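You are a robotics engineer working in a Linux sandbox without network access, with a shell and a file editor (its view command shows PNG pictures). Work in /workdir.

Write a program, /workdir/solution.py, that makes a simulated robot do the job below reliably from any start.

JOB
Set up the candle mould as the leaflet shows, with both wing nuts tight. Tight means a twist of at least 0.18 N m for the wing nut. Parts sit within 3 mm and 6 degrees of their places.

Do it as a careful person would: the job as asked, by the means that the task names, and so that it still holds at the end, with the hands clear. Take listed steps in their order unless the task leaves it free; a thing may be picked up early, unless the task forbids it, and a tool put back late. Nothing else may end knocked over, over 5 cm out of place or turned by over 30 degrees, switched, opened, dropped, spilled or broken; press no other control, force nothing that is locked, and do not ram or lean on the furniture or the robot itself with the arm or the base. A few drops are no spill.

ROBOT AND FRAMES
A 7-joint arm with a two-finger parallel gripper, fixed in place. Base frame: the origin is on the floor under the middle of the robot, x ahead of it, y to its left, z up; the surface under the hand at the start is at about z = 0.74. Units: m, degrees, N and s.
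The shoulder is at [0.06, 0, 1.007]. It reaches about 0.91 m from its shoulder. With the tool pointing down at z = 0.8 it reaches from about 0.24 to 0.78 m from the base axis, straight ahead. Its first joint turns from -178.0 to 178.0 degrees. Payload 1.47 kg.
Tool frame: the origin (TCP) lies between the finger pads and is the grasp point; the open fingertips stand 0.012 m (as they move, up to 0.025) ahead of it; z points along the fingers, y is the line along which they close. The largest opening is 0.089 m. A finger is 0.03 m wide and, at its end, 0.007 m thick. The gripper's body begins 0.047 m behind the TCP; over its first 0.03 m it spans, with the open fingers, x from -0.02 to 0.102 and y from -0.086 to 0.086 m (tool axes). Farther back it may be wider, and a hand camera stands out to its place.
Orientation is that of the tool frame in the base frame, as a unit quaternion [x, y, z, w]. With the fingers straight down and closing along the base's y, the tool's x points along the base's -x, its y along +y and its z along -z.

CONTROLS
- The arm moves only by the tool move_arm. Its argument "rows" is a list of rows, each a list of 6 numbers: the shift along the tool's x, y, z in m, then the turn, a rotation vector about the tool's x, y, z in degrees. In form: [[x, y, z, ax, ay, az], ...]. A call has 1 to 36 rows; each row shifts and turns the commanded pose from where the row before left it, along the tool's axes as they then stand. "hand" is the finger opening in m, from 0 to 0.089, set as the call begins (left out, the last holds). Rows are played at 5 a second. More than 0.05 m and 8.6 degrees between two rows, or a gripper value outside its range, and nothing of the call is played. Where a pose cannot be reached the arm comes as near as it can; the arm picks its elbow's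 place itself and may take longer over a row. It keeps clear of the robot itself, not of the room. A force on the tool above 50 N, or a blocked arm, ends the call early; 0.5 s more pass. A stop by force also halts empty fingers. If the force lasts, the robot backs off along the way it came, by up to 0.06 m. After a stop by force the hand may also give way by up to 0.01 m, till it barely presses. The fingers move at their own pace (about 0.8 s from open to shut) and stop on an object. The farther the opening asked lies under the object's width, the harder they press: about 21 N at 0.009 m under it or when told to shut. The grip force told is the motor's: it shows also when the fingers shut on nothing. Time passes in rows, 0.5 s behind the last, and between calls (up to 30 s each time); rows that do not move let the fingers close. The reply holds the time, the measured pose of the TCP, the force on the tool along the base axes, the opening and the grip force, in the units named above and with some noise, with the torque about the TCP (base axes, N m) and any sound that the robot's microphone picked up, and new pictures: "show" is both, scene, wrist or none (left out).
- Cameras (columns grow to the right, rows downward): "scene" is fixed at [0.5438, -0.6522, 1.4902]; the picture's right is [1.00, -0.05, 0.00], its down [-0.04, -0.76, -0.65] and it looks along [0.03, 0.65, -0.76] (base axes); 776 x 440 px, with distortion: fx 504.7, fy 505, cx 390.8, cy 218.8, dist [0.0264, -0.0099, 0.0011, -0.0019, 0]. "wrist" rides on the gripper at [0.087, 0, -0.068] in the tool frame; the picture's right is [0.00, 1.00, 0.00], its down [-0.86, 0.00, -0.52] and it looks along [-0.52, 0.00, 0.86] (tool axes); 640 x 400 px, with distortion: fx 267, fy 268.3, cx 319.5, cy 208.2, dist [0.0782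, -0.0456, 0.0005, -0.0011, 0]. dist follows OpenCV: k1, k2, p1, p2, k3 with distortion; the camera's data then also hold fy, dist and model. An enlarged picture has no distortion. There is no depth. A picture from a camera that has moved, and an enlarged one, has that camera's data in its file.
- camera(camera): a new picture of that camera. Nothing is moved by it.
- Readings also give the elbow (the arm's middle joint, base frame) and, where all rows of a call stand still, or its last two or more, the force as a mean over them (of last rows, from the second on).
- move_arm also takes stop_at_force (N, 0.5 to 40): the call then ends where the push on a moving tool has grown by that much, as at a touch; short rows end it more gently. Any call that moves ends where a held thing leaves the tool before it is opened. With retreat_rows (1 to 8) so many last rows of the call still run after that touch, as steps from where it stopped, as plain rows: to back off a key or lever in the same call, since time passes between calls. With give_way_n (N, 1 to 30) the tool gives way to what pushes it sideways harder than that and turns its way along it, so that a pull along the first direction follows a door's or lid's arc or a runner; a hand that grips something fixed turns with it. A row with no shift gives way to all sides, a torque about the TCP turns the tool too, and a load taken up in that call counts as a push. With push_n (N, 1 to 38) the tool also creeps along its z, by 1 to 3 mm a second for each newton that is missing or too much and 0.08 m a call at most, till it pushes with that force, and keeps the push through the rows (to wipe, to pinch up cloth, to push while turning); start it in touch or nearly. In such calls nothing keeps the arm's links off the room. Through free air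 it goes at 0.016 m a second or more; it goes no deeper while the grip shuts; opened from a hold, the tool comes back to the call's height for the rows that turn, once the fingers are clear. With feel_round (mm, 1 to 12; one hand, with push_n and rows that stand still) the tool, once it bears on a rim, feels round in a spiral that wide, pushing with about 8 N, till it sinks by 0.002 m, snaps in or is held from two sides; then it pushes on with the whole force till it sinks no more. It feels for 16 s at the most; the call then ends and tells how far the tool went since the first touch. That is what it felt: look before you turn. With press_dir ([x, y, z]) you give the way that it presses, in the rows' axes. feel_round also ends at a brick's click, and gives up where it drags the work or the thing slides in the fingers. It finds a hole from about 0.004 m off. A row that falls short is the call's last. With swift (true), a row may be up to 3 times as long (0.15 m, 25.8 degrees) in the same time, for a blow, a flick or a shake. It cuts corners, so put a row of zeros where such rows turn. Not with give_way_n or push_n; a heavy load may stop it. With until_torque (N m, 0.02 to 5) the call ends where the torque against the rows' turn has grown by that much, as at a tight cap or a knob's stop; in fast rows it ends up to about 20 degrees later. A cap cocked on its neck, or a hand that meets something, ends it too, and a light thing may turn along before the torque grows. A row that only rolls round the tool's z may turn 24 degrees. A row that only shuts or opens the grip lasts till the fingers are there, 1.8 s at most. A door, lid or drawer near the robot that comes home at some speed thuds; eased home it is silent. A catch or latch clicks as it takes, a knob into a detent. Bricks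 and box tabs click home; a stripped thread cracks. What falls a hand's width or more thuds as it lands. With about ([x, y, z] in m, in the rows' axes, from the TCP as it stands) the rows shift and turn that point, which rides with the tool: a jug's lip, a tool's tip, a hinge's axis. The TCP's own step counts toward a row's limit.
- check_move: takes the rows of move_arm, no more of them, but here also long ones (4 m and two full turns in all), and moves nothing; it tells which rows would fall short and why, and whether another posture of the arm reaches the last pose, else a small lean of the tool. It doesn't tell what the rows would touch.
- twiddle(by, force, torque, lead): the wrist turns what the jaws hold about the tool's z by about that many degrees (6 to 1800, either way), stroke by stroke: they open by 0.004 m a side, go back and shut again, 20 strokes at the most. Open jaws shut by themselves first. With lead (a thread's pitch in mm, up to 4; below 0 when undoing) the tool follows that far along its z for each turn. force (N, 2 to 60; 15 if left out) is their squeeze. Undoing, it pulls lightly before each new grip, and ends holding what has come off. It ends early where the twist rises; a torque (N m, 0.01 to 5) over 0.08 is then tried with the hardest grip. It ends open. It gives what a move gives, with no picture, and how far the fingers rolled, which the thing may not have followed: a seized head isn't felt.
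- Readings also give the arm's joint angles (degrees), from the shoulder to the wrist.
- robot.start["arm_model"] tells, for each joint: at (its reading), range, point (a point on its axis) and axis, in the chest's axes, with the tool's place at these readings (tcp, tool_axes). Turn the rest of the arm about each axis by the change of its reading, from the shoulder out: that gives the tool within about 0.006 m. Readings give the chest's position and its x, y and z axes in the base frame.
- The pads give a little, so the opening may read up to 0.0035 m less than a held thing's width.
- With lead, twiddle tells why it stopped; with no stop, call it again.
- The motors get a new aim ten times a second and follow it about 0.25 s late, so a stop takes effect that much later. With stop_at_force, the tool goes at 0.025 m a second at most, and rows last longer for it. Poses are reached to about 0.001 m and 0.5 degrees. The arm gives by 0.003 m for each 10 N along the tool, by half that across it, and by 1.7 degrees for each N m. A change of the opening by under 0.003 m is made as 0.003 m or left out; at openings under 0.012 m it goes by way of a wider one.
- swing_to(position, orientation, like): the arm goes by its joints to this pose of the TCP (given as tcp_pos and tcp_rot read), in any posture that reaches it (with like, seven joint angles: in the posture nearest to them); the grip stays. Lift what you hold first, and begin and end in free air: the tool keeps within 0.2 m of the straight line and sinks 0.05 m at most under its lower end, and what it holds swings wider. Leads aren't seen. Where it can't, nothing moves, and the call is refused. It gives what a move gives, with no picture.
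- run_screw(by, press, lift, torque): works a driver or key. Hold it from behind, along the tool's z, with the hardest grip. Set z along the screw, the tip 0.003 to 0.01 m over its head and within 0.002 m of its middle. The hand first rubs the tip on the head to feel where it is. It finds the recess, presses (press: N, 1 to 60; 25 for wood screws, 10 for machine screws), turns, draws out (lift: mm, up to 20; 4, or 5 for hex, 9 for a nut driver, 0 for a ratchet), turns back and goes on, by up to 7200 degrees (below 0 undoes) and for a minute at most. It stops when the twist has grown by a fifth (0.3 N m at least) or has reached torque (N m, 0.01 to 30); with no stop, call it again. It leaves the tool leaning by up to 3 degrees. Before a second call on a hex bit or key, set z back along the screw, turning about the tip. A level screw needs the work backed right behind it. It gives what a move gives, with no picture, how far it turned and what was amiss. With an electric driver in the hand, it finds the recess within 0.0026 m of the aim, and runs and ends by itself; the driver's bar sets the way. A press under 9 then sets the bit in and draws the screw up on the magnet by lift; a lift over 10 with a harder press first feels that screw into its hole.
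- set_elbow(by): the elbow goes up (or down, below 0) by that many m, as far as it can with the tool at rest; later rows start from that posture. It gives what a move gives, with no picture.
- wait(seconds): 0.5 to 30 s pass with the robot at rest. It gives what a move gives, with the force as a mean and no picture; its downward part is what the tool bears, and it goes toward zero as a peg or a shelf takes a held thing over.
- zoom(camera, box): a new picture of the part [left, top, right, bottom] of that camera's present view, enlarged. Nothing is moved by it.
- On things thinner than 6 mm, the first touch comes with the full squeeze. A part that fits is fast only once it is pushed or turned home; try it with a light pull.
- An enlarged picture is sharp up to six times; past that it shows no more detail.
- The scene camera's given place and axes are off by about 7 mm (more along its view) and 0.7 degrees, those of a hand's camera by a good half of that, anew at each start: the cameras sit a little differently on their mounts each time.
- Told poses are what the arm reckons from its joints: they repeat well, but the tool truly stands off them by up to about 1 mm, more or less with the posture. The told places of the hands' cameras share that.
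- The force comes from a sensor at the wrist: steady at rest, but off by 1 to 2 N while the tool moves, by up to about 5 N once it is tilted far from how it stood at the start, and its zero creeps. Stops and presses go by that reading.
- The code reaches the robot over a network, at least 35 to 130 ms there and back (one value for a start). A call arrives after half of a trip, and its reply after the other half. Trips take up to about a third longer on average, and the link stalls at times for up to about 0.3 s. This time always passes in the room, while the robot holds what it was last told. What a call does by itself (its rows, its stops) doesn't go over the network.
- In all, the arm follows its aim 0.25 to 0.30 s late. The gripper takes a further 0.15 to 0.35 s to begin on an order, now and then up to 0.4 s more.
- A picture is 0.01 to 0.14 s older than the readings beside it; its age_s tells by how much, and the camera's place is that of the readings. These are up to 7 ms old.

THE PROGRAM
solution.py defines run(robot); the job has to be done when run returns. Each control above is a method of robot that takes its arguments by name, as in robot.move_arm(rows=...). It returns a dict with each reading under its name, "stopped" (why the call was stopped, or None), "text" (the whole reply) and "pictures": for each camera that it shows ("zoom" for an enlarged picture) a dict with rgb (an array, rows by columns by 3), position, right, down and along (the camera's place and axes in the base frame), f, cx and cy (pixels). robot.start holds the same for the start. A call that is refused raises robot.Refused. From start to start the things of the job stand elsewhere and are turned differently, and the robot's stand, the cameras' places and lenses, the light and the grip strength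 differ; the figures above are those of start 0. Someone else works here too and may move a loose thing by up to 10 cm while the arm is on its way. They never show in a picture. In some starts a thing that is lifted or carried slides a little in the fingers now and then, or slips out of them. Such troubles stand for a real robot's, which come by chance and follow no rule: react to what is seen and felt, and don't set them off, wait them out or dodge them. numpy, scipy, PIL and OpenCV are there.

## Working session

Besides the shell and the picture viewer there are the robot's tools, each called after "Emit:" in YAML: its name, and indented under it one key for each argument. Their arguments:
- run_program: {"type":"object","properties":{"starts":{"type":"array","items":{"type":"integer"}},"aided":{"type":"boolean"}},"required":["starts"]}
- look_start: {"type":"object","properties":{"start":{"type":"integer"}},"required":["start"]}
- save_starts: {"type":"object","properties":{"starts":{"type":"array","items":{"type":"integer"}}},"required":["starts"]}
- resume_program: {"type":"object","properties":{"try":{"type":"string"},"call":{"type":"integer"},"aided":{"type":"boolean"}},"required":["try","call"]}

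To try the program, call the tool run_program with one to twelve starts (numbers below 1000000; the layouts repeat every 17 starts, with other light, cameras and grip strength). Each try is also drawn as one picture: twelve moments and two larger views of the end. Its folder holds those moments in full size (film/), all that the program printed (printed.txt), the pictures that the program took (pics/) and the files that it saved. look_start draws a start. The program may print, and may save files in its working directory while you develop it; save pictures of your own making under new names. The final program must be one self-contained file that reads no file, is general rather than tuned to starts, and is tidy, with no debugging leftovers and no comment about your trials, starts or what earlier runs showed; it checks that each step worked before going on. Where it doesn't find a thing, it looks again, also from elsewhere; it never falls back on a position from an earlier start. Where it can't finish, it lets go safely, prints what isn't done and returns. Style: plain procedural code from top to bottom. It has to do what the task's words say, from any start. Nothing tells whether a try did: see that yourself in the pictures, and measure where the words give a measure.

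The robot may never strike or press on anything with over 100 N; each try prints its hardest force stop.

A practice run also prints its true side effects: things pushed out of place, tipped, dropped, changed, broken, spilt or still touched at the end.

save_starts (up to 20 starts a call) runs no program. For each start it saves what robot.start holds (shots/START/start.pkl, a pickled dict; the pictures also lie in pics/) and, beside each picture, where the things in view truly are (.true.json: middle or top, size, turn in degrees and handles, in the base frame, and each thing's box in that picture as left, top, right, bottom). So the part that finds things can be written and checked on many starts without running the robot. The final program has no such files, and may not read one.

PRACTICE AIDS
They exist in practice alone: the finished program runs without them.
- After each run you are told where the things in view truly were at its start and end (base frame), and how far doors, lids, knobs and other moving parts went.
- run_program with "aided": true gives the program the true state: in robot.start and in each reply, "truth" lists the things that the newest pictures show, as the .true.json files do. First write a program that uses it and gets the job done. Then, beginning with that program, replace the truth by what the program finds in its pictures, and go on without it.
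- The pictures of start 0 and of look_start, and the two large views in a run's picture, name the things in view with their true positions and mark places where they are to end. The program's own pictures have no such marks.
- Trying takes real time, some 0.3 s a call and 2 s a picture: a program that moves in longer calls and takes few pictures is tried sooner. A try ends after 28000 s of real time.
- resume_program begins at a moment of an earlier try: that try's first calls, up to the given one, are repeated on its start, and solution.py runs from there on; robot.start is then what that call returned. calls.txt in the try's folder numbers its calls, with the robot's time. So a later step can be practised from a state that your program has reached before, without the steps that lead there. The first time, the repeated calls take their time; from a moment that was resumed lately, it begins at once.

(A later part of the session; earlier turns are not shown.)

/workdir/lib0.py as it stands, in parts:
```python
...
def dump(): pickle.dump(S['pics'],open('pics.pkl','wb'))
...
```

```bash
cd /workdir; cat vis0.py; cat measure.py; cat dims.json
```

```text
import numpy as np, cv2
from scipy.spatial.transform import Rotation as Rot
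def lathe(profile,n,at=(0,0,0)):
    k=1/np.cos(np.pi/n) if n<=6 else 1.
    a=(np.arange(n)+(0.5 if n==4 else 0))*2*np.pi/n
    V=np.array([[k*r*np.cos(t),k*r*np.sin(t),z] for r,z in profile for t in a])+at
    m=len(profile)
    F=[[i*n+j,i*n+(j+1)%n,((i+1)%m)*n+(j+1)%n,((i+1)%m)*n+j] for i in range(m) for j in range(n)]
    return V,np.array(F)
def box(lo,hi):
    V=np.array([[x,y,z] for z in (lo[2],hi[2]) for x,y in ((lo[0],lo[1]),(hi[0],lo[1]),(hi[0],hi[1]),(lo[0],hi[1]))])
    return V,np.array([[3,2,1,0],[4,5,6,7],[0,1,5,4],[1,2,6,5],[2,3,7,6],[3,0,4,7]])
def slab(outline,half):
    n=len(outline);V=np.array([[x,y,z] for y in (-half,half) for x,z in outline])
    F=[[j,j+n,(j+1)%n+n,(j+1)%n] for j in range(n)]
    F+=[[0,j,j+1,j+1] for j in range(1,n-1)]+[[n,n+j+1,n+j,n+j] for j in range(1,n-1)]
    return V,np.array(F)
def verts(pieces): return np.vstack([p[0] for p in pieces])
def mesh(pieces,scale=1e-3):
    V=verts(pieces)*scale;off=np.cumsum([0]+[len(p[0]) for p in pieces]);F=np.vstack([p[1]+o for p,o in zip(pieces,off)])
    N=np.cross(V[F[:,2]]-V[F[:,0]],V[F[:,3]]-V[F[:,1]]);l=np.linalg.norm(N,axis=1);ok=l>1e-12;F=F[ok];N=N[ok]/l[ok,None]
    d={}
    for i,f in enumerate(F):
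        for a,b in zip(f,np.roll(f,-1)):
            if np.linalg.norm(V[a]-V[b])>1e-6: d.setdefault((min(a,b),max(a,b)),[]).append(i)
    E=np.array([[*k,v[0],v[-1]] for k,v in d.items()])
    return dict(V=V,F=F,N=N,E=E,sharp=(N[E[:,2]]*N[E[:,3]]).sum(1)<np.cos(np.radians(25)))
def hidden(m,eye,P):
    V,F,N=m['V'],m['F'],m['N'];h=((eye-V[F[:,0]])*N).sum(1);F,N,h=F[h>0],N[h>0],h[h>0]
    D=P-eye;inside=(D@N.T+h)<-1.5e-4
    for i in range(4): inside&=D@np.cross(V[F[:,i]]-eye,V[F[:,(i+1)%4]]-eye).T<=1e-14
    return inside.any(1)
def project(c,P):
    q=(P-c['p'])@c['R'];return q[...,:2]/q[...,2:]*c['f']+[c['cx'],c['cy']]
def samples(m,p,R,c,gap=4,others=()):
    eye=(c['p']-p)@R;V,E=m['V'],m['E'];front=((eye-V[m['F'][:,0]])*m['N']).sum(1)>0
    a,b=front[E[:,2]],front[E[:,3]];E=E[(a!=b)|(a&b&m['sharp'])]
    U=project(c,V@R.T+p);L=np.linalg.norm(U[E[:,0]]-U[E[:,1]],axis=1)
    s=np.concatenate([[0],np.cumsum(np.minimum(L,2000))]);at=np.arange(gap/2,s[-1],gap);i=np.searchsorted(s,at)-1
    t=((at-s[i])/(s[i+1]-s[i]))[:,None];E=E[i];P=V[E[:,0]]*(1-t)+V[E[:,1]]*t
    u=project(c,P@R.T+p);T=U[E[:,1]]-U[E[:,0]];T/=np.linalg.norm(T,axis=1)[:,None]
    H,W=c['img'].shape[:2];ok=(u[:,0]>4)&(u[:,1]>4)&(u[:,0]<W-5)&(u[:,1]<H-5)
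    ok[ok]=~hidden(m,eye,P[ok])
    for mo,po,Ro in others: ok[ok]=~hidden(mo,(c['p']-po)@Ro,(P[ok]@R.T+p-po)@Ro)
    return dict(a=E[ok,0],b=E[ok,1],t=t[ok],P=P[ok],u=u[ok],n=T[ok][:,::-1]*[1,-1])
def prep(rgb): return cv2.GaussianBlur(np.log(rgb.astype(np.float32)+25),(0,0),0.9)
def match(c,s,reach):
    k=np.arange(-reach-2,reach+3);u,n=s['u'],s['n'];tang=n[:,::-1]*[1,-1];prof=0
    for o in (-2,0,2):
        xy=(u[:,None]+k[None,:,None]*n[:,None]+o*tang[:,None]).astype(np.float32)
        prof=prof+cv2.remap(c['img'],xy[...,0],xy[...,1],cv2.INTER_LINEAR,borderMode=cv2.BORDER_REPLICATE)/3
    g=np.linalg.norm(prof[:,2:]-prof[:,:-2],axis=2)/2;mid=g[:,1:-1];kk=k[2:-2]
    peak=(mid>=g[:,:-2])&(mid>g[:,2:]);st=mid/(mid+0.025)
    j=np.argmax(peak*st*np.exp(-0.5*(kk/(0.6*reach))**2),1);i=np.arange(len(u))
    l,m_,r=g[i,j],g[i,j+1],g[i,j+2];d=kk[j]+np.clip(0.5*(l-r)/np.minimum(l-2*m_+r,-1e-9),-.5,.5)
    return u+d[:,None]*n,peak[i,j]*st[i,j]*(m_>0.008)
import pickle,sys,json
from vis0 import *
P=pickle.load(open('runs/007_start0/pics.pkl','rb'))
def rz(a): return Rot.from_euler('z',a,degrees=True).as_matrix()
def rx(a): return Rot.from_euler('x',a,degrees=True).as_matrix()
try: saved=json.load(open('dims.json'))
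except: saved={}
D=dict(bl=135,bw=42.5,bh=12,sp=69,st=120,sr=3,sh=139,sc=1,rim_h=4,ri4=23.7,ro4=26.5,ri6=23.7,ro6=26.5,ri32=23.2,ro32=26.,
 f4=23,f6=23,f32=22.5,fh=14,p4=20,p6=20,p32=19.6,ph=21,ch=1.5,sealh=25,hr=2.6,hc=4,hd=2,
 to4=23,ti4=20.5,to6=23,ti6=20.5,th=80,
 pr=2.3,cr=9,c0=12,c1=14,pt=100,ptop=106,ptr=0.8,blh=16,psp=50,
 Bl=133,Bw=10,Bh=14,Bs=120,Bp=69,Br=3.7,Bq=3.5,
 nr=8,nh=10,nb=3.2,nw=1.5,x0=6.5,z0=2,x1=17,z1=8,x2=20,z2=14,x3=18.5,z3=20,x4=12.5,z4=19,x5=6.5,z5=10)
D.update(saved.get('D',{}))
def rim(d,n,x): a,b=d[f'ri{n}'],d[f'ro{n}'];return lathe([(a,d['bh']),(b,d['bh']),(b,d['bh']+d['rim_h']),(a,d['bh']+d['rim_h'])],n,(x,0,0))
def base(d): return [box((-d['bl'],-d['bw'],0),(d['bl'],d['bw'],d['bh'])),rim(d,32,-d['sp']),rim(d,4,0),rim(d,6,d['sp'])]+[lathe([(0,d['bh']),(d['sr'],d['bh']),(d['sr'],d['sh']-d['sc']),(d['sr']-d['sc']*.6,d['sh']),(0,d['sh'])],24,(s*d['st'],0,0)) for s in(-1,1)]
def seal(n): return lambda d:[lathe([(d['hr'],0),(d[f'f{n}'],0),(d[f'f{n}'],d['fh']),(d[f'p{n}'],d['fh']),(d[f'p{n}'],d['ph']),(d[f'p{n}']-d['ch'],d['sealh']),(d['hc'],d['sealh']),(d['hr'],d['sealh']-d['hd'])],n)]
def tube(n): return lambda d:[lathe([(d[f'ti{n}'],0),(d[f'to{n}'],0),(d[f'to{n}'],d['th']),(d[f'ti{n}'],d['th'])],n)]
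def pins(d): return [box((-75,-22,0),(75,22,d['blh']))]+[lathe([(0,d['c0']),(d['cr'],d['c0']),(d['cr'],d['c1']),(d['pr'],d['c1']),(d['pr'],d['pt']),(d['ptr'],d['ptop']),(0,d['ptop'])],24,(s*d['psp'],0,4)) for s in(-1,0,1)]
def hole(r,h,x): V,F=lathe([(r,h-.01),(r+.01,h-.01),(r+.01,h+.01),(r,h+.01)],24,(x,0,0));return V,F
def bridge(d): return [box((-d['Bl'],-d['Bw'],0),(d['Bl'],d['Bw'],d['Bh']))]+[hole(d[r],d['Bh'],x) for r,x in (('Br',-d['Bs']),('Bq',-d['Bp']),('Bq',0),('Bq',d['Bp']),('Br',d['Bs']))]
def nut(d):
    o=[(d[f'x{i}'],d[f'z{i}']) for i in range(6)]
    V,F=slab(o,d['nw']);pcs=[lathe([(d['nb'],0),(d['nr'],0),(d['nr'],d['nh']),(d['nb'],d['nh'])],32),(V,F),(V*[-1,-1,1],F)]
    return [((V-[0,0,10])@rx(90).T+[0,0,8],F) for V,F in pcs]
OBJ={'base':(base,[.655,0,.74,-90]),'pins':(pins,[.531,.17,.74,85]),'hextube':(tube(6),[.673,.188,.74,22]),'sqtube':(tube(4),[.599,.434,.74,152]),
'sqseal':(seal(4),[.481,-.086,.74,-27]),'rseal':(seal(32),[.644,-.338,.74,0]),'hexseal':(seal(6),[.705,-.207,.74,88]),'bridge':(bridge,[.812,.023,.74,-100]),'nut1':(nut,[.514,-.195,.74,124])}
X={k:np.array(saved.get('X',{}).get(k,v[1]),float) for k,v in OBJ.items()}
he=np.array(saved.get('he',np.zeros(6)));pe=np.array(saved.get('pe',np.zeros((len(P),3))))
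for c in P: c['img']=prep(c['rgb']);c['R0']=np.array([c['right'],c['down'],c['along']]).T;c['obj']='base' if c['tag'].startswith('base') else c['tag']
ZW={"base":.01}
def cam(c,he,e):
    return dict(c,p=c['position']+c['tool'][1]@he[:3]*1e-3+e*1e-3,R=c['R0']@Rot.from_rotvec(he[3:],degrees=True).as_matrix())
FING=mesh([box((-17,s*44.3-(14 if s<0 else 0),-50),(17,s*44.3+(14 if s>0 else 0),14)) for s in(-1,1)])
def fit(objs,keys,reaches,free_he=True,free_pe=True):
    global he,pe
    idx=[i for i,c in enumerate(P) if c['obj'] in objs]
    for reach in reaches:
        M={o:mesh(OBJ[o][0](D)) for o in objs};obs=[]
        for i in idx:
            c=cam(P[i],he,pe[i]);x=X[c['obj']];s=samples(M[c['obj']],x[:3],rz(x[3]),c,others=[(FING,*c['tool'])]);s['q'],s['w']=match(c,s,reach);obs.append(s)
        def unpack(v):
            d=dict(D);d.update(zip(keys,v[:len(keys)]));k=len(keys)
            xs={o:v[k+4*j:k+4*j+4]*[1e-3,1e-3,1e-3,1] for j,o in enumerate(objs)};k+=4*len(objs)
            return d,xs,v[k:k+6],v[k+6:].reshape(-1,3)
        def res(v):
            d,xs,h,e=unpack(v);V={o:verts(OBJ[o][0](d))*1e-3@rz(xs[o][3]).T+xs[o][:3] for o in objs};out=[]
            for j,(i,s) in enumerate(zip(idx,obs)):
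                c=cam(P[i],h,e[j]);W=V[c['obj']];out.append(((project(c,W[s['a']]*(1-s['t'])+W[s['b']]*s['t'])-s['q'])*s['n']).sum(1))
            return np.concatenate(out)
        v=np.concatenate([[D[k] for k in keys],*[X[o]*[1e3,1e3,1e3,1] for o in objs],he,pe[idx].ravel()])
        pw=np.concatenate([np.full(len(keys),1.),*[[.01,.01,ZW.get(o,1e8),.01] for o in objs],np.full(6,1 if free_he else 1e8),np.full(3*len(idx),100 if free_pe else 1e8)]);v0=v.copy();v0[-3*len(idx):]*=0 if free_pe else 1
        r=res(v);J=np.array([(res(v+1e-3*e)-r)/1e-3 for e in np.eye(len(v))]).T;w0=np.concatenate([s['w'] for s in obs]);dv=np.zeros(len(v))
        for _ in range(5):
            w=w0/(1+((r+J@dv)/max(0.6,reach/4))**2)
            dv=-np.linalg.solve(J.T@(J*w[:,None])+np.diag(pw),J.T@(w*r)+pw*(v-v0))
        d,xs,he,e=unpack(v+dv);D.update(d);X.update(xs);pe[idx]=e
    print(objs,'med',np.median(abs(r[w0>0])).round(2),{k:float(round(D[k],2)) for k in keys},{o:X[o].round(4).tolist() for o in objs},'he',he.round(2),'pe',pe[idx].std(0).round(2))
def show(idx,out,nc=3):
    ims=[]
    for i in idx:
        c=cam(P[i],he,pe[i]);x=X[c['obj']];s=samples(mesh(OBJ[c['obj']][0](D)),x[:3],rz(x[3]),c,gap=5,others=[(FING,*c['tool'])]);a=np.zeros((400,640,3),np.uint8);b=c['rgb'][:400,:640,::-1];a[:b.shape[0],:b.shape[1]]=255*(b/255.)**.7
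        for u in s['u']: a[int(round(u[1])),int(round(u[0]))]=(0,255,255) 
        ims.append(a)
    cv2.imwrite(out,np.vstack([np.hstack(ims[i:i+nc]) for i in range(0,len(ims),nc)]))
def save(): json.dump(dict(D=D,X={k:v.tolist() for k,v in X.items()},he=he.tolist(),pe=pe.tolist()),open('dims.json','w'))
{"D": {"bl": 134.5104532492633, "bw": 42.05658977768045, "bh": 11.92381128358318, "sp": 68.01922610857243, "st": 119.05190940100684, "sr": 2.87308847773768, "sh": 135.87207784276302, "sc": 1, "rim_h": 6.220231089145351, "ri4": 24.362353893482922, "ro4": 27.087579009634815, "ri6": 24.404667273185332, "ro6": 27.088941344637007, "ri32": 24.396544592706388, "ro32": 27.105296683945348, "f4": 22.95084120032099, "f6": 22.97929459227397, "f32": 22.98480751269693, "fh": 15.877411716160786, "p4": 19.599627672856183, "p6": 19.62684406140393, "p32": 19.636265128770493, "ph": 20.832454130216487, "ch": 1.9940685928883255, "sealh": 25, "hr": 2.7345001764464323, "hc": 4.1348218917350055, "hd": 2.0977504455596656, "to4": 22.891978867361495, "ti4": 20.12688231789454, "to6": 22.905515395520737, "ti6": 20.091057391700733, "th": 79.4594581521186, "pr": 2.379624818098165, "cr": 9.004113599277686, "c0": 11.438232624584812, "c1": 14.399615860426396, "pt": 99.25277889957866, "ptop": 105.27789142948974, "ptr": 0.7329795950905599, "blh": 15.353823016847041, "psp": 50.07340308597427, "Bl": 132.71353652733404, "Bw": 9.978178236133514, "Bh": 14, "Bs": 118.93506511121461, "Bp": 67.99392036700314, "Br": 3.416344571319781, "Bq": 3.375134629532296, "nr": 7.996880451672109, "nh": 9.06826325403008, "nb": 3.3222870351853993, "nw": 2.1979834775427647, "x0": 6.298391544608084, "z0": 2.48433898981092, "x1": 15.830451803410366, "z1": 5.393419468511465, "x2": 19.60191611726485, "z2": 12.051903105431983, "x3": 18.663454250362015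, "z3": 18.723408631124503, "x4": 13.186697341940993, "z4": 19.585071384513963, "x5": 6.141891103205542, "z5": 8.671455697361695}, "X": {"base": [0.6550054892874942, 0.0012540876441067554, 0.7429490566427847, -89.8881895802322], "pins": [0.5308902510776313, 0.17007411590041996, 0.7400000039240022, 84.6685739766778], "hextube": [0.6719496908915893, 0.18936645015478226, 0.739999978906106, 21.81990207212128], "sqtube": [0.5987840247983254, 0.4351661711710929, 0.7399999653997198, 152.5856714054178], "sqseal": [0.4807036123809448, -0.08546783010094947, 0.7400000858496685, -26.515433353025003], "rseal": [0.6441373964641328, -0.3371104354707384, 0.7399999594956783, -1.9463741129833618], "hexseal": [0.7059994581594605, -0.2058141094872673, 0.7400000190901459, 87.82031671476449], "bridge": [0.8121660166254047, 0.024590048323078973, 0.739999997186429, -100.15119635479392], "nut1": [0.5140932851656476, -0.194167275651667, 0.7400000291736871, 124.22843744601228]}, "he": [-1.962106216517917, -1.3851869440333675, 2.1203140171761024, -0.5244804131589377, -0.01762608894864587, -0.2615963468483686], "pe": [[-0.16122556648576333, 0.056586323818644535, -0.1495203124051901], [-0.15835959818753903, -0.03744137508420413, -0.1218439245520887], [-0.021885068057236598, 0.05019095368035502, -0.031002287153505406], [-0.05695140181502172, 0.06952031472994626, 0.013573037954155539], [-0.017573625033028947, 0.1627476963190912, 0.14489236270667452], [-0.08589854585380098, 0.0403240084011678, -0.04543880154940658], [0.03750052178165481, -0.048260185758991055, 0.04315293075097725], [0.08000087024070454, 0.01749038324507348, 0.08942144562846994], [-0.13169598691110945, 0.007080771998330993, 0.0307538361089015], [0.20879695071454582, -0.19400458037025453, -0.04611713070223095], [0.15394500105728695, 0.05590372829431137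, -0.02683748699032749], [-0.044376436618888584, -0.012944849778910611, 0.052114349070607795], [-0.05786835547481233, 0.03491475877702332, -0.09460109818225325], [0.14006422400682986, -0.06842566695652803, -0.059190868013218614], [0.013956247089889073, -0.0008567432595912851, 0.15841542293539018], [0.10156389525820424, -0.13282273277409598, 0.04056920265057599], [-0.11416413045924663, 0.022893806388485188, 0.015852046366194167], [0.16710384518228716, 0.23555205836262078, 0.013622632863399091], [0.15896245857176047, -0.14043075912011008, 0.021406358241268516], [-0.2119035350832919, -0.11801687018463398, -0.14326379386829416], [-0.05522322549645885, 0.001842920435161462, 0.04127976825921004], [0.06794113836098671, -0.05412151791460651, -0.07803661445760779], [-0.012718159855677029, 0.05227427028739391, -0.03989261000897747], [0.05627514932194461, 0.019296471269995237, 0.020397868266989385], [-0.027111127979516474, -0.038174938877391276, 0.0827372332821885], [-0.029162943093013188, 0.018872991726137232, -0.086290378465119], [0.14902151378634249, 0.18343378724213502, -0.0060688886499535135], [-0.09981240380713749, 0.1585236917208737, 0.12539196930818028], [-0.11387960256310857, -0.1680546056200726, 0.2609183285810154], [0.0646717877658618, -0.17389965659542017, 0.23077497591822224], [-0.047409185055149086, -0.3504399901167484, 0.09701411176521567], [-0.18852475715512135, 0.0716685937742784, 0.024644642989522215], [0.1407940218611822, 0.3968832330969576, 0.2474476618621866], [0.09514112618395804, -0.11810838453856448, 0.013506532120195348], [0.2025816065080251, 0.033437775768500794, 0.12276696031952601], [0.10539534638212718, 0.23285583721244177, 0.12337024073263128], [-0.10461769655325868, 0.036433013893680144, 0.20818986098673065], [-0.2033582653904819, -0.3027233294228849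, 0.10008447401797367], [-0.4239502978531018, -0.4671676086269104, 0.2274962548139389], [0.054134924040396805, 0.3249641536584677, -0.03811710140248131], [0.3698161247763637, 0.14220546213125532, 0.15016122061796564], [0.0760189908797465, 0.04839281523838773, 0.04228081073003065], [-0.07601889670435001, -0.04839271605494529, -0.008418148820959996]]}
```

```bash
cd /workdir; grep -n "TQ" runs/014_start0/printed.txt | cut -c1-220 | head -80; tail -30 runs/014_start0/printed.txt | cut -c1-250
```

```text
8:TQ 0 [0.0, 0.07, 0.03] 330.8 []
13:TQ 1 [0.03, -0.01, 0.02] 340.4 []
18:TQ 2 [0.02, 0.03, 0.04] 349.5 []
23:TQ 3 [-0.01, -0.01, 0.03] 359.2 []
30:TQ 4 [0.06, 0.01, 0.03] 369.4 []
35:TQ 5 [-0.01, 0.03, 0.02] 379.1 []
40:TQ 6 [0.02, 0.03, 0.03] 389.7 []
45:TQ 7 [0.07, -0.02, 0.04] 400.3 []
52:TQ 8 [0.05, 0.02, 0.04] 411.1 []
57:TQ 9 [0.16, 0.09, 0.03] 420.8 []
62:TQ 10 [0.06, -0.06, 0.05] 430.4 []
67:TQ 11 [0.12, 0.1, 0.06] 441.3 []
74:TQ 12 [0.06, 0.05, 0.08] 452.4 []
79:TQ 13 [-0.01, -0.01, -0.04] 461.6 ['stopped in row 9: the torque grew by the amount asked; the commanded pose is now the measured one']
84:TQ 0 [0.03, 0.02, 0.06] -51.4 ['mean force: [0.28, 0.46, 0.02]']
86:TQ 1 [0.01, 0.03, 0.04] -55.4 ['mean force: [0.31, 0.16, 0.06]']
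88:TQ 2 [0.0, 0.02, 0.28] -59.1 ['mean force: [-0.16, -0.14, 0.02]']
90:TQ 3 [0.02, 0.02, 0.26] -63.2 ['mean force: [0.15, -0.06, -0.03]']
92:TQ 4 [-0.02, 0.03, 0.26] -67.2 ['mean force: [0.1, -0.02, 0.04]']
94:TQ 5 [0.0, 0.03, 0.21] -71.0 ['mean force: [0.53, 0.26, 0.09]']
96:TQ 6 [-0.01, -0.01, 0.13] -75.0 ['mean force: [0.22, 0.05, -0.06]']
98:TQ 7 [0.0, 0.05, 0.07] -79.4 ['mean force: [0.03, 0.12, 0.09]']
100:TQ 8 [-0.02, 0.0, 0.01] -83.4 ['mean force: [0.53, -0.16, 0.15]']
102:TQ 9 [-0.01, -0.01, -0.02] -87.2 ['mean force: [1.76, 0.39, 0.06]', 'stopped in row 5: the held thing left the tool; the commanded pose is now the measured one']
104:TQ 10 [-0.01, 0.02, 0.0] -91.1 ['mean force: [0.08, 0.01, -0.05]']
106:TQ 11 [-0.01, 0.04, 0.0] -95.2 ['mean force: [0.2, -0.01, 0.03]']
   T wing nut [0.548, -0.238, 0.748] 129.0 90 [0.734, 0.761]
   T mould base [0.655, 0.0, 0.81] -90.0 0 [0.74, 0.879]
raw [ 0.6544 -0.1177  0.8934] err [0.  0.1 0. ] [-0.01 -0.01 -3.64] None [0.2, 0.2, 0.0] 0.04 21.3 [-3, 30, -10, 88, 5, 62, 37] [ 0.547 40.248]
TQ 0 [0.03, 0.02, 0.06] -51.4 ['mean force: [0.28, 0.46, 0.02]']
raw [ 0.6544 -0.1176  0.8934] err [0.1 0.  0. ] [-0.01 -0.01 -4.  ] None [0.4, 0.1, 0.0] 0.04 21.1 [-2, 30, -10, 88, 5, 62, 40] [ 0.547 44.248]
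TQ 1 [0.01, 0.03, 0.04] -55.4 ['mean force: [0.31, 0.16, 0.06]']
raw [ 0.6545 -0.1176  0.8934] err [ 0.   0.1 -0.1] [ 0.05  0.1  -3.64] None [-0.1, 0.0, 0.0] 0.04 20.6 [-2, 30, -11, 88, 6, 62, 44] [ 0.548 47.898]
TQ 2 [0.0, 0.02, 0.28] -59.1 ['mean force: [-0.16, -0.14, 0.02]']
raw [ 0.6545 -0.1175  0.8933] err [0.  0.1 0. ] [-0.07 -0.1  -4.11] None [0.1, -0.2, 0.1] 0.04 21.0 [-1, 30, -12, 88, 6, 62, 48] [ 0.547 52.014]
TQ 3 [0.02, 0.02, 0.26] -63.2 ['mean force: [0.15, -0.06, -0.03]']
raw [ 0.6545 -0.1174  0.8933] err [0.  0.2 0. ] [ 0.09 -0.06 -3.97] None [0.2, 0.0, 0.1] 0.04 21.3 [-1, 30, -12, 88, 7, 62, 51] [ 0.547 56.005]
TQ 4 [-0.02, 0.03, 0.26] -67.2 ['mean force: [0.1, -0.02, 0.04]']
raw [ 0.6545 -0.1172  0.8933] err [ 0.3 -0.6  0. ] [ 0.06  0.09 -3.88] None [0.3, 0.2, 0.2] 0.04 20.9 [0, 30, -13, 87, 7, 62, 55] [ 0.548 59.833]
TQ 5 [0.0, 0.03, 0.21] -71.0 ['mean force: [0.53, 0.26, 0.09]']
raw [ 0.6548 -0.1178  0.8933] err [0. 0. 0.] [-0.01  0.   -4.01] None [0.2, 0.0, -0.1] 0.0397 20.6 [0, 30, -14, 87, 8, 62, 59] [ 0.548 63.844]
TQ 6 [-0.01, -0.01, 0.13] -75.0 ['mean force: [0.22, 0.05, -0.06]']
raw [ 0.6548 -0.1178  0.8933] err [0.  0.4 0. ] [-0.01  0.   -4.4 ] None [0.1, 0.3, 0.0] 0.0391 21.0 [0, 31, -14, 87, 8, 62, 63] [ 0.548 68.284]
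TQ 7 [0.0, 0.05, 0.07] -79.4 ['mean force: [0.03, 0.12, 0.09]']
raw [ 0.6548 -0.1174  0.8933] err [ 0.1 -0.5  0.1] [-0.01  0.   -3.9 ] None [0.5, -0.4, 0.2] 0.0384 19.3 [0, 31, -15, 87, 8, 62, 66] [ 0.548 72.143]
TQ 8 [-0.02, 0.0, 0.01] -83.4 ['mean force: [0.53, -0.16, 0.15]']
raw [ 0.6549 -0.1179  0.8934] err [-0.4  0.1  0.2] [ 0.01 -0.32 -3.89] stopped in row 5: the held thing left the tool; the commanded pose is now the measured one [2.7, 0.2, 0.1] 0.0279 1.9 [1, 30, -16, 88, 9, 62, 70] [ 0.546 76.037]
TQ 9 [-0.01, -0.01, -0.02] -87.2 ['mean force: [1.76, 0.39, 0.06]', 'stopped in row 5: the held thing left the tool; the commanded pose is now the measured one']
raw [ 0.6545 -0.1178  0.8936] err [ 0.   0.3 -0.2] [ 0.08  0.09 -3.89] None [0.1, 0.0, 0.0] 0.0276 0.1 [1, 30, -16, 88, 9, 62, 74] [ 0.547 79.954]
TQ 10 [-0.01, 0.02, 0.0] -91.1 ['mean force: [0.08, 0.01, -0.05]']
raw [ 0.6545 -0.1175  0.8934] err [0.1 0.  0.2] [ 0.    0.01 -4.06] None [0.2, 0.1, 0.2] 0.0276 0.1 [2, 31, -17, 88, 10, 62, 77] [ 0.547 84.012]
TQ 11 [-0.01, 0.04, 0.0] -95.2 ['mean force: [0.2, -0.01, 0.03]']
   T wick bridge [0.656, 0.0, 0.863] -90.0 3 [0.849, 0.877]
   T wing nut [0.655, -0.119, 0.874] -126.0 0 [0.864, 0.884]
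   T wing nut [0.548, -0.238, 0.748] 129.0 90 [0.734, 0.761]
   T mould base [0.655, 0.0, 0.81] -90.0 0 [0.74, 0.879]
```

```bash
cd /workdir; cat solution.py | sed -n '/^def run/,$p'; ls runs; ls shots; ls shots/0 shots/0/pics; cat shots/0/pics/*scene*.true.json | head -c 5000
```

```text
def run(robot):
    init(robot);S['sc']=robot.camera(camera='scene')['pictures']['scene']
    c=np.array([0.6547,-0.1182,0.871+0.004+tip(0.04)])
    fine(c,down(45))
    for k in range(16):
        hand(0.028)
        r=raw([[0,0,0,0,0,12]]*15,until_torque=0.1);print('TQ',k,r['torque'],r['time'],[l for l in r['text'].split('\n') if l.split(':')[0] not in KNOWN])
        if r['stopped']: break
        hand(0.052);raw([[0,0,0.0005,0,0,0]]+[[0,0,0,0,0,-22.5]]*8)
        if k%4==3: truth('nut')
    truth('nut','base')
    for k in range(12):
        r=raw([[0,0,0,0,0,2]]*2+[[0]*6]*3);print('TQ',k,r['torque'],Rot.from_matrix(pose()[1]).as_euler('ZYX',degrees=True)[0].round(1),[l for l in r['text'].split('\n') if l.split(':')[0] not in KNOWN])
        if abs(r['torque'][2])>0.3: break
    truth('nut','base','bridge');snap('tight',[240,220,400,320]);dump()
002_start0
003_start0
004_start0
006_start0
007_start0
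008_start0
009_start0
010_start0
011_start0
012_start0
013_start0
014_start0
0
1
10
11
12
13
14
15
16
17
18
2
27
3
34
4
5
6
7
8
9
shots/0:
pics
start.pkl

shots/0/pics:
000_scene.json
000_scene.png
000_scene.true.json
000_wrist.json
000_wrist.png
000_wrist.true.json
{"time_s": 0.0, "things": [{"name": "round seal", "centre": [0.644, -0.338, 0.752], "size": [0.045, 0.045, 0.025], "yaw": -49.0, "tilt": 0, "foot_top_z": [0.74, 0.765], "box": [429, 357, 461, 390]}, {"name": "round mould tube", "centre": [0.863, 0.264, 0.78], "size": [0.045, 0.045, 0.08], "yaw": -135.0, "tilt": 0, "foot_top_z": [0.74, 0.82], "box": [498, 87, 525, 128]}, {"name": "wick pin", "centre": [0.536, 0.219, 0.797], "size": [0.018, 0.018, 0.106], "yaw": 85.0, "tilt": 0, "foot_top_z": [0.744, 0.85], "box": [363, 98, 371, 136]}, {"name": "square seal", "centre": [0.481, -0.086, 0.752], "size": [0.046, 0.046, 0.025], "yaw": -27.0, "tilt": 0, "foot_top_z": [0.74, 0.765], "box": [323, 230, 358, 261]}, {"name": "square mould tube", "centre": [0.599, 0.434, 0.78], "size": [0.046, 0.046, 0.08], "yaw": 152.0, "tilt": 0, "foot_top_z": [0.74, 0.82], "box": [379, 47, 404, 89]}, {"name": "wick pin", "centre": [0.531, 0.17, 0.797], "size": [0.018, 0.018, 0.106], "yaw": 85.0, "tilt": 0, "foot_top_z": [0.744, 0.85], "box": [363, 113, 370, 151]}, {"name": "six-sided seal", "centre": [0.705, -0.207, 0.752], "size": [0.053, 0.046, 0.025], "yaw": 88.0, "tilt": 0, "foot_top_z": [0.74, 0.765], "box": [457, 282, 487, 314]}, {"name": "six-sided mould tube", "centre": [0.673, 0.188, 0.78], "size": [0.053, 0.046, 0.08], "yaw": 22.0, "tilt": 0, "foot_top_z": [0.74, 0.82], "box": [419, 110, 443, 155]}, {"name": "wick pin", "centre": [0.527, 0.12, 0.797], "size": [0.018, 0.018, 0.106], "yaw": 85.0, "tilt": 0, "foot_top_z": [0.744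, 0.85], "box": [359, 130, 368, 167]}, {"name": "wick bridge", "centre": [0.812, 0.023, 0.747], "size": [0.266, 0.02, 0.014], "yaw": -100.0, "tilt": 0, "foot_top_z": [0.74, 0.754], "box": [501, 150, 514, 252]}, {"name": "wing nut", "centre": [0.551, -0.304, 0.748], "size": [0.04, 0.016, 0.02], "yaw": 125.0, "tilt": 90, "foot_top_z": [0.74, 0.756], "box": [375, 343, 396, 365]}, {"name": "wing nut", "centre": [0.514, -0.195, 0.748], "size": [0.04, 0.016, 0.02], "yaw": 124.0, "tilt": 90, "foot_top_z": [0.74, 0.756], "box": [351, 286, 370, 304]}, {"name": "mould base", "centre": [0.655, 0.0, 0.81], "size": [0.27, 0.085, 0.139], "yaw": -90.0, "tilt": 0, "foot_top_z": [0.74, 0.879], "box": [404, 115, 461, 266]}, {"name": "pin block", "centre": [0.531, 0.17, 0.748], "size": [0.15, 0.044, 0.016], "yaw": -95.0, "tilt": 0, "foot_top_z": [0.74, 0.756], "box": [352, 126, 378, 179]}]}
```

View /workdir/start0/pics/000_scene.png

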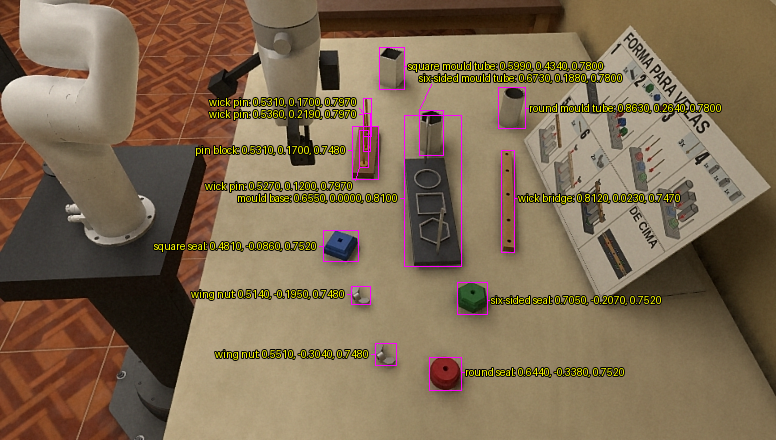

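View /workdir/start0/pics/000_wrist.png

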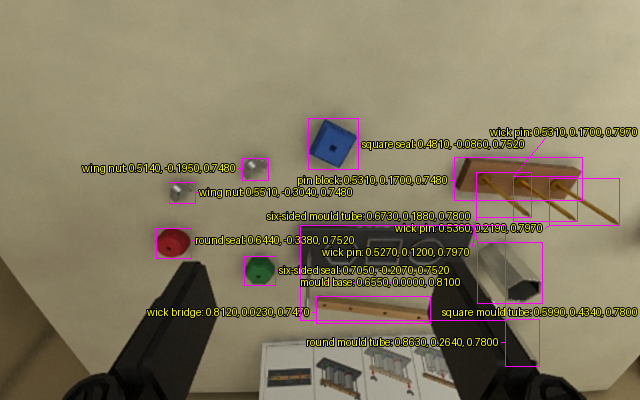

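```bash
cd /workdir; cat > lay.py <<'E'
import json,numpy as np,cv2,glob
ims=[]
ALL={}
for s in range(17):
    T=[]
    for f in sorted(glob.glob(f'shots/{s}/pics/*.true.json')):
        for t in json.load(open(f))['things']:
            if not any(u['name']==t['name'] and np.allclose(u['centre'],t['centre'],atol=2e-3) for u in T): T.append(t)
    ALL[s]=T
    im=np.full((330,520,3),255,np.uint8)
    def P(x,y): return (int(260-y*400),int(330-(x-0.28)*400))
    for r in (0.725,): cv2.circle(im,P(0.06,0),int(r*400),(200,200,200),1)
    for t in T:
        c=t['centre'];a=np.radians(t['yaw']);n=t['name']
        sx,sy=t['size'][:2]
        if 'nut' in n: sy=0.02
        q=[(c[0]+np.cos(a)*i*sx/2-np.sin(a)*j*sy/2,c[1]+np.sin(a)*i*sx/2+np.cos(a)*j*sy/2) for i,j in((1,1),(1,-1),(-1,-1),(-1,1))]
        col=(0,0,255) if 'round' in n else (255,0,0) if 'square' in n else (0,160,0) if 'six' in n else (0,0,0)
        pts=np.array([P(*p) for p in q])
        if 'seal' in n: cv2.fillPoly(im,[pts],col)
        else: cv2.polylines(im,[pts],True,col,1)
        if 'nut' in n: cv2.line(im,P(c[0],c[1]),P(c[0]+0.04*np.sin(a),c[1]-0.04*np.cos(a)),(200,0,200),1)
    cv2.putText(im,f'{s} n={len(T)}',(5,20),0,0.6,(0,0,0));cv2.rectangle(im,(0,0),(519,329),(0,0,0))
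    ims.append(im)
ims.append(ims[0]*0)
cv2.imwrite('lay_a.png',np.vstack([np.hstack(ims[i:i+3]) for i in range(0,9,3)]))
cv2.imwrite('lay_b.png',np.vstack([np.hstack(ims[i:i+3]) for i in range(9,18,3)]))
json.dump(ALL,open('layouts.json','w'))
print(set(t['name'] for T in ALL.values() for t in T))
E
python3 lay.py
```

```text
{'wick pin', 'square mould tube', 'six-sided seal', 'six-sided mould tube', 'mould base', 'round mould tube', 'pin block', 'wing nut', 'wick bridge', 'square seal', 'round seal'}
```

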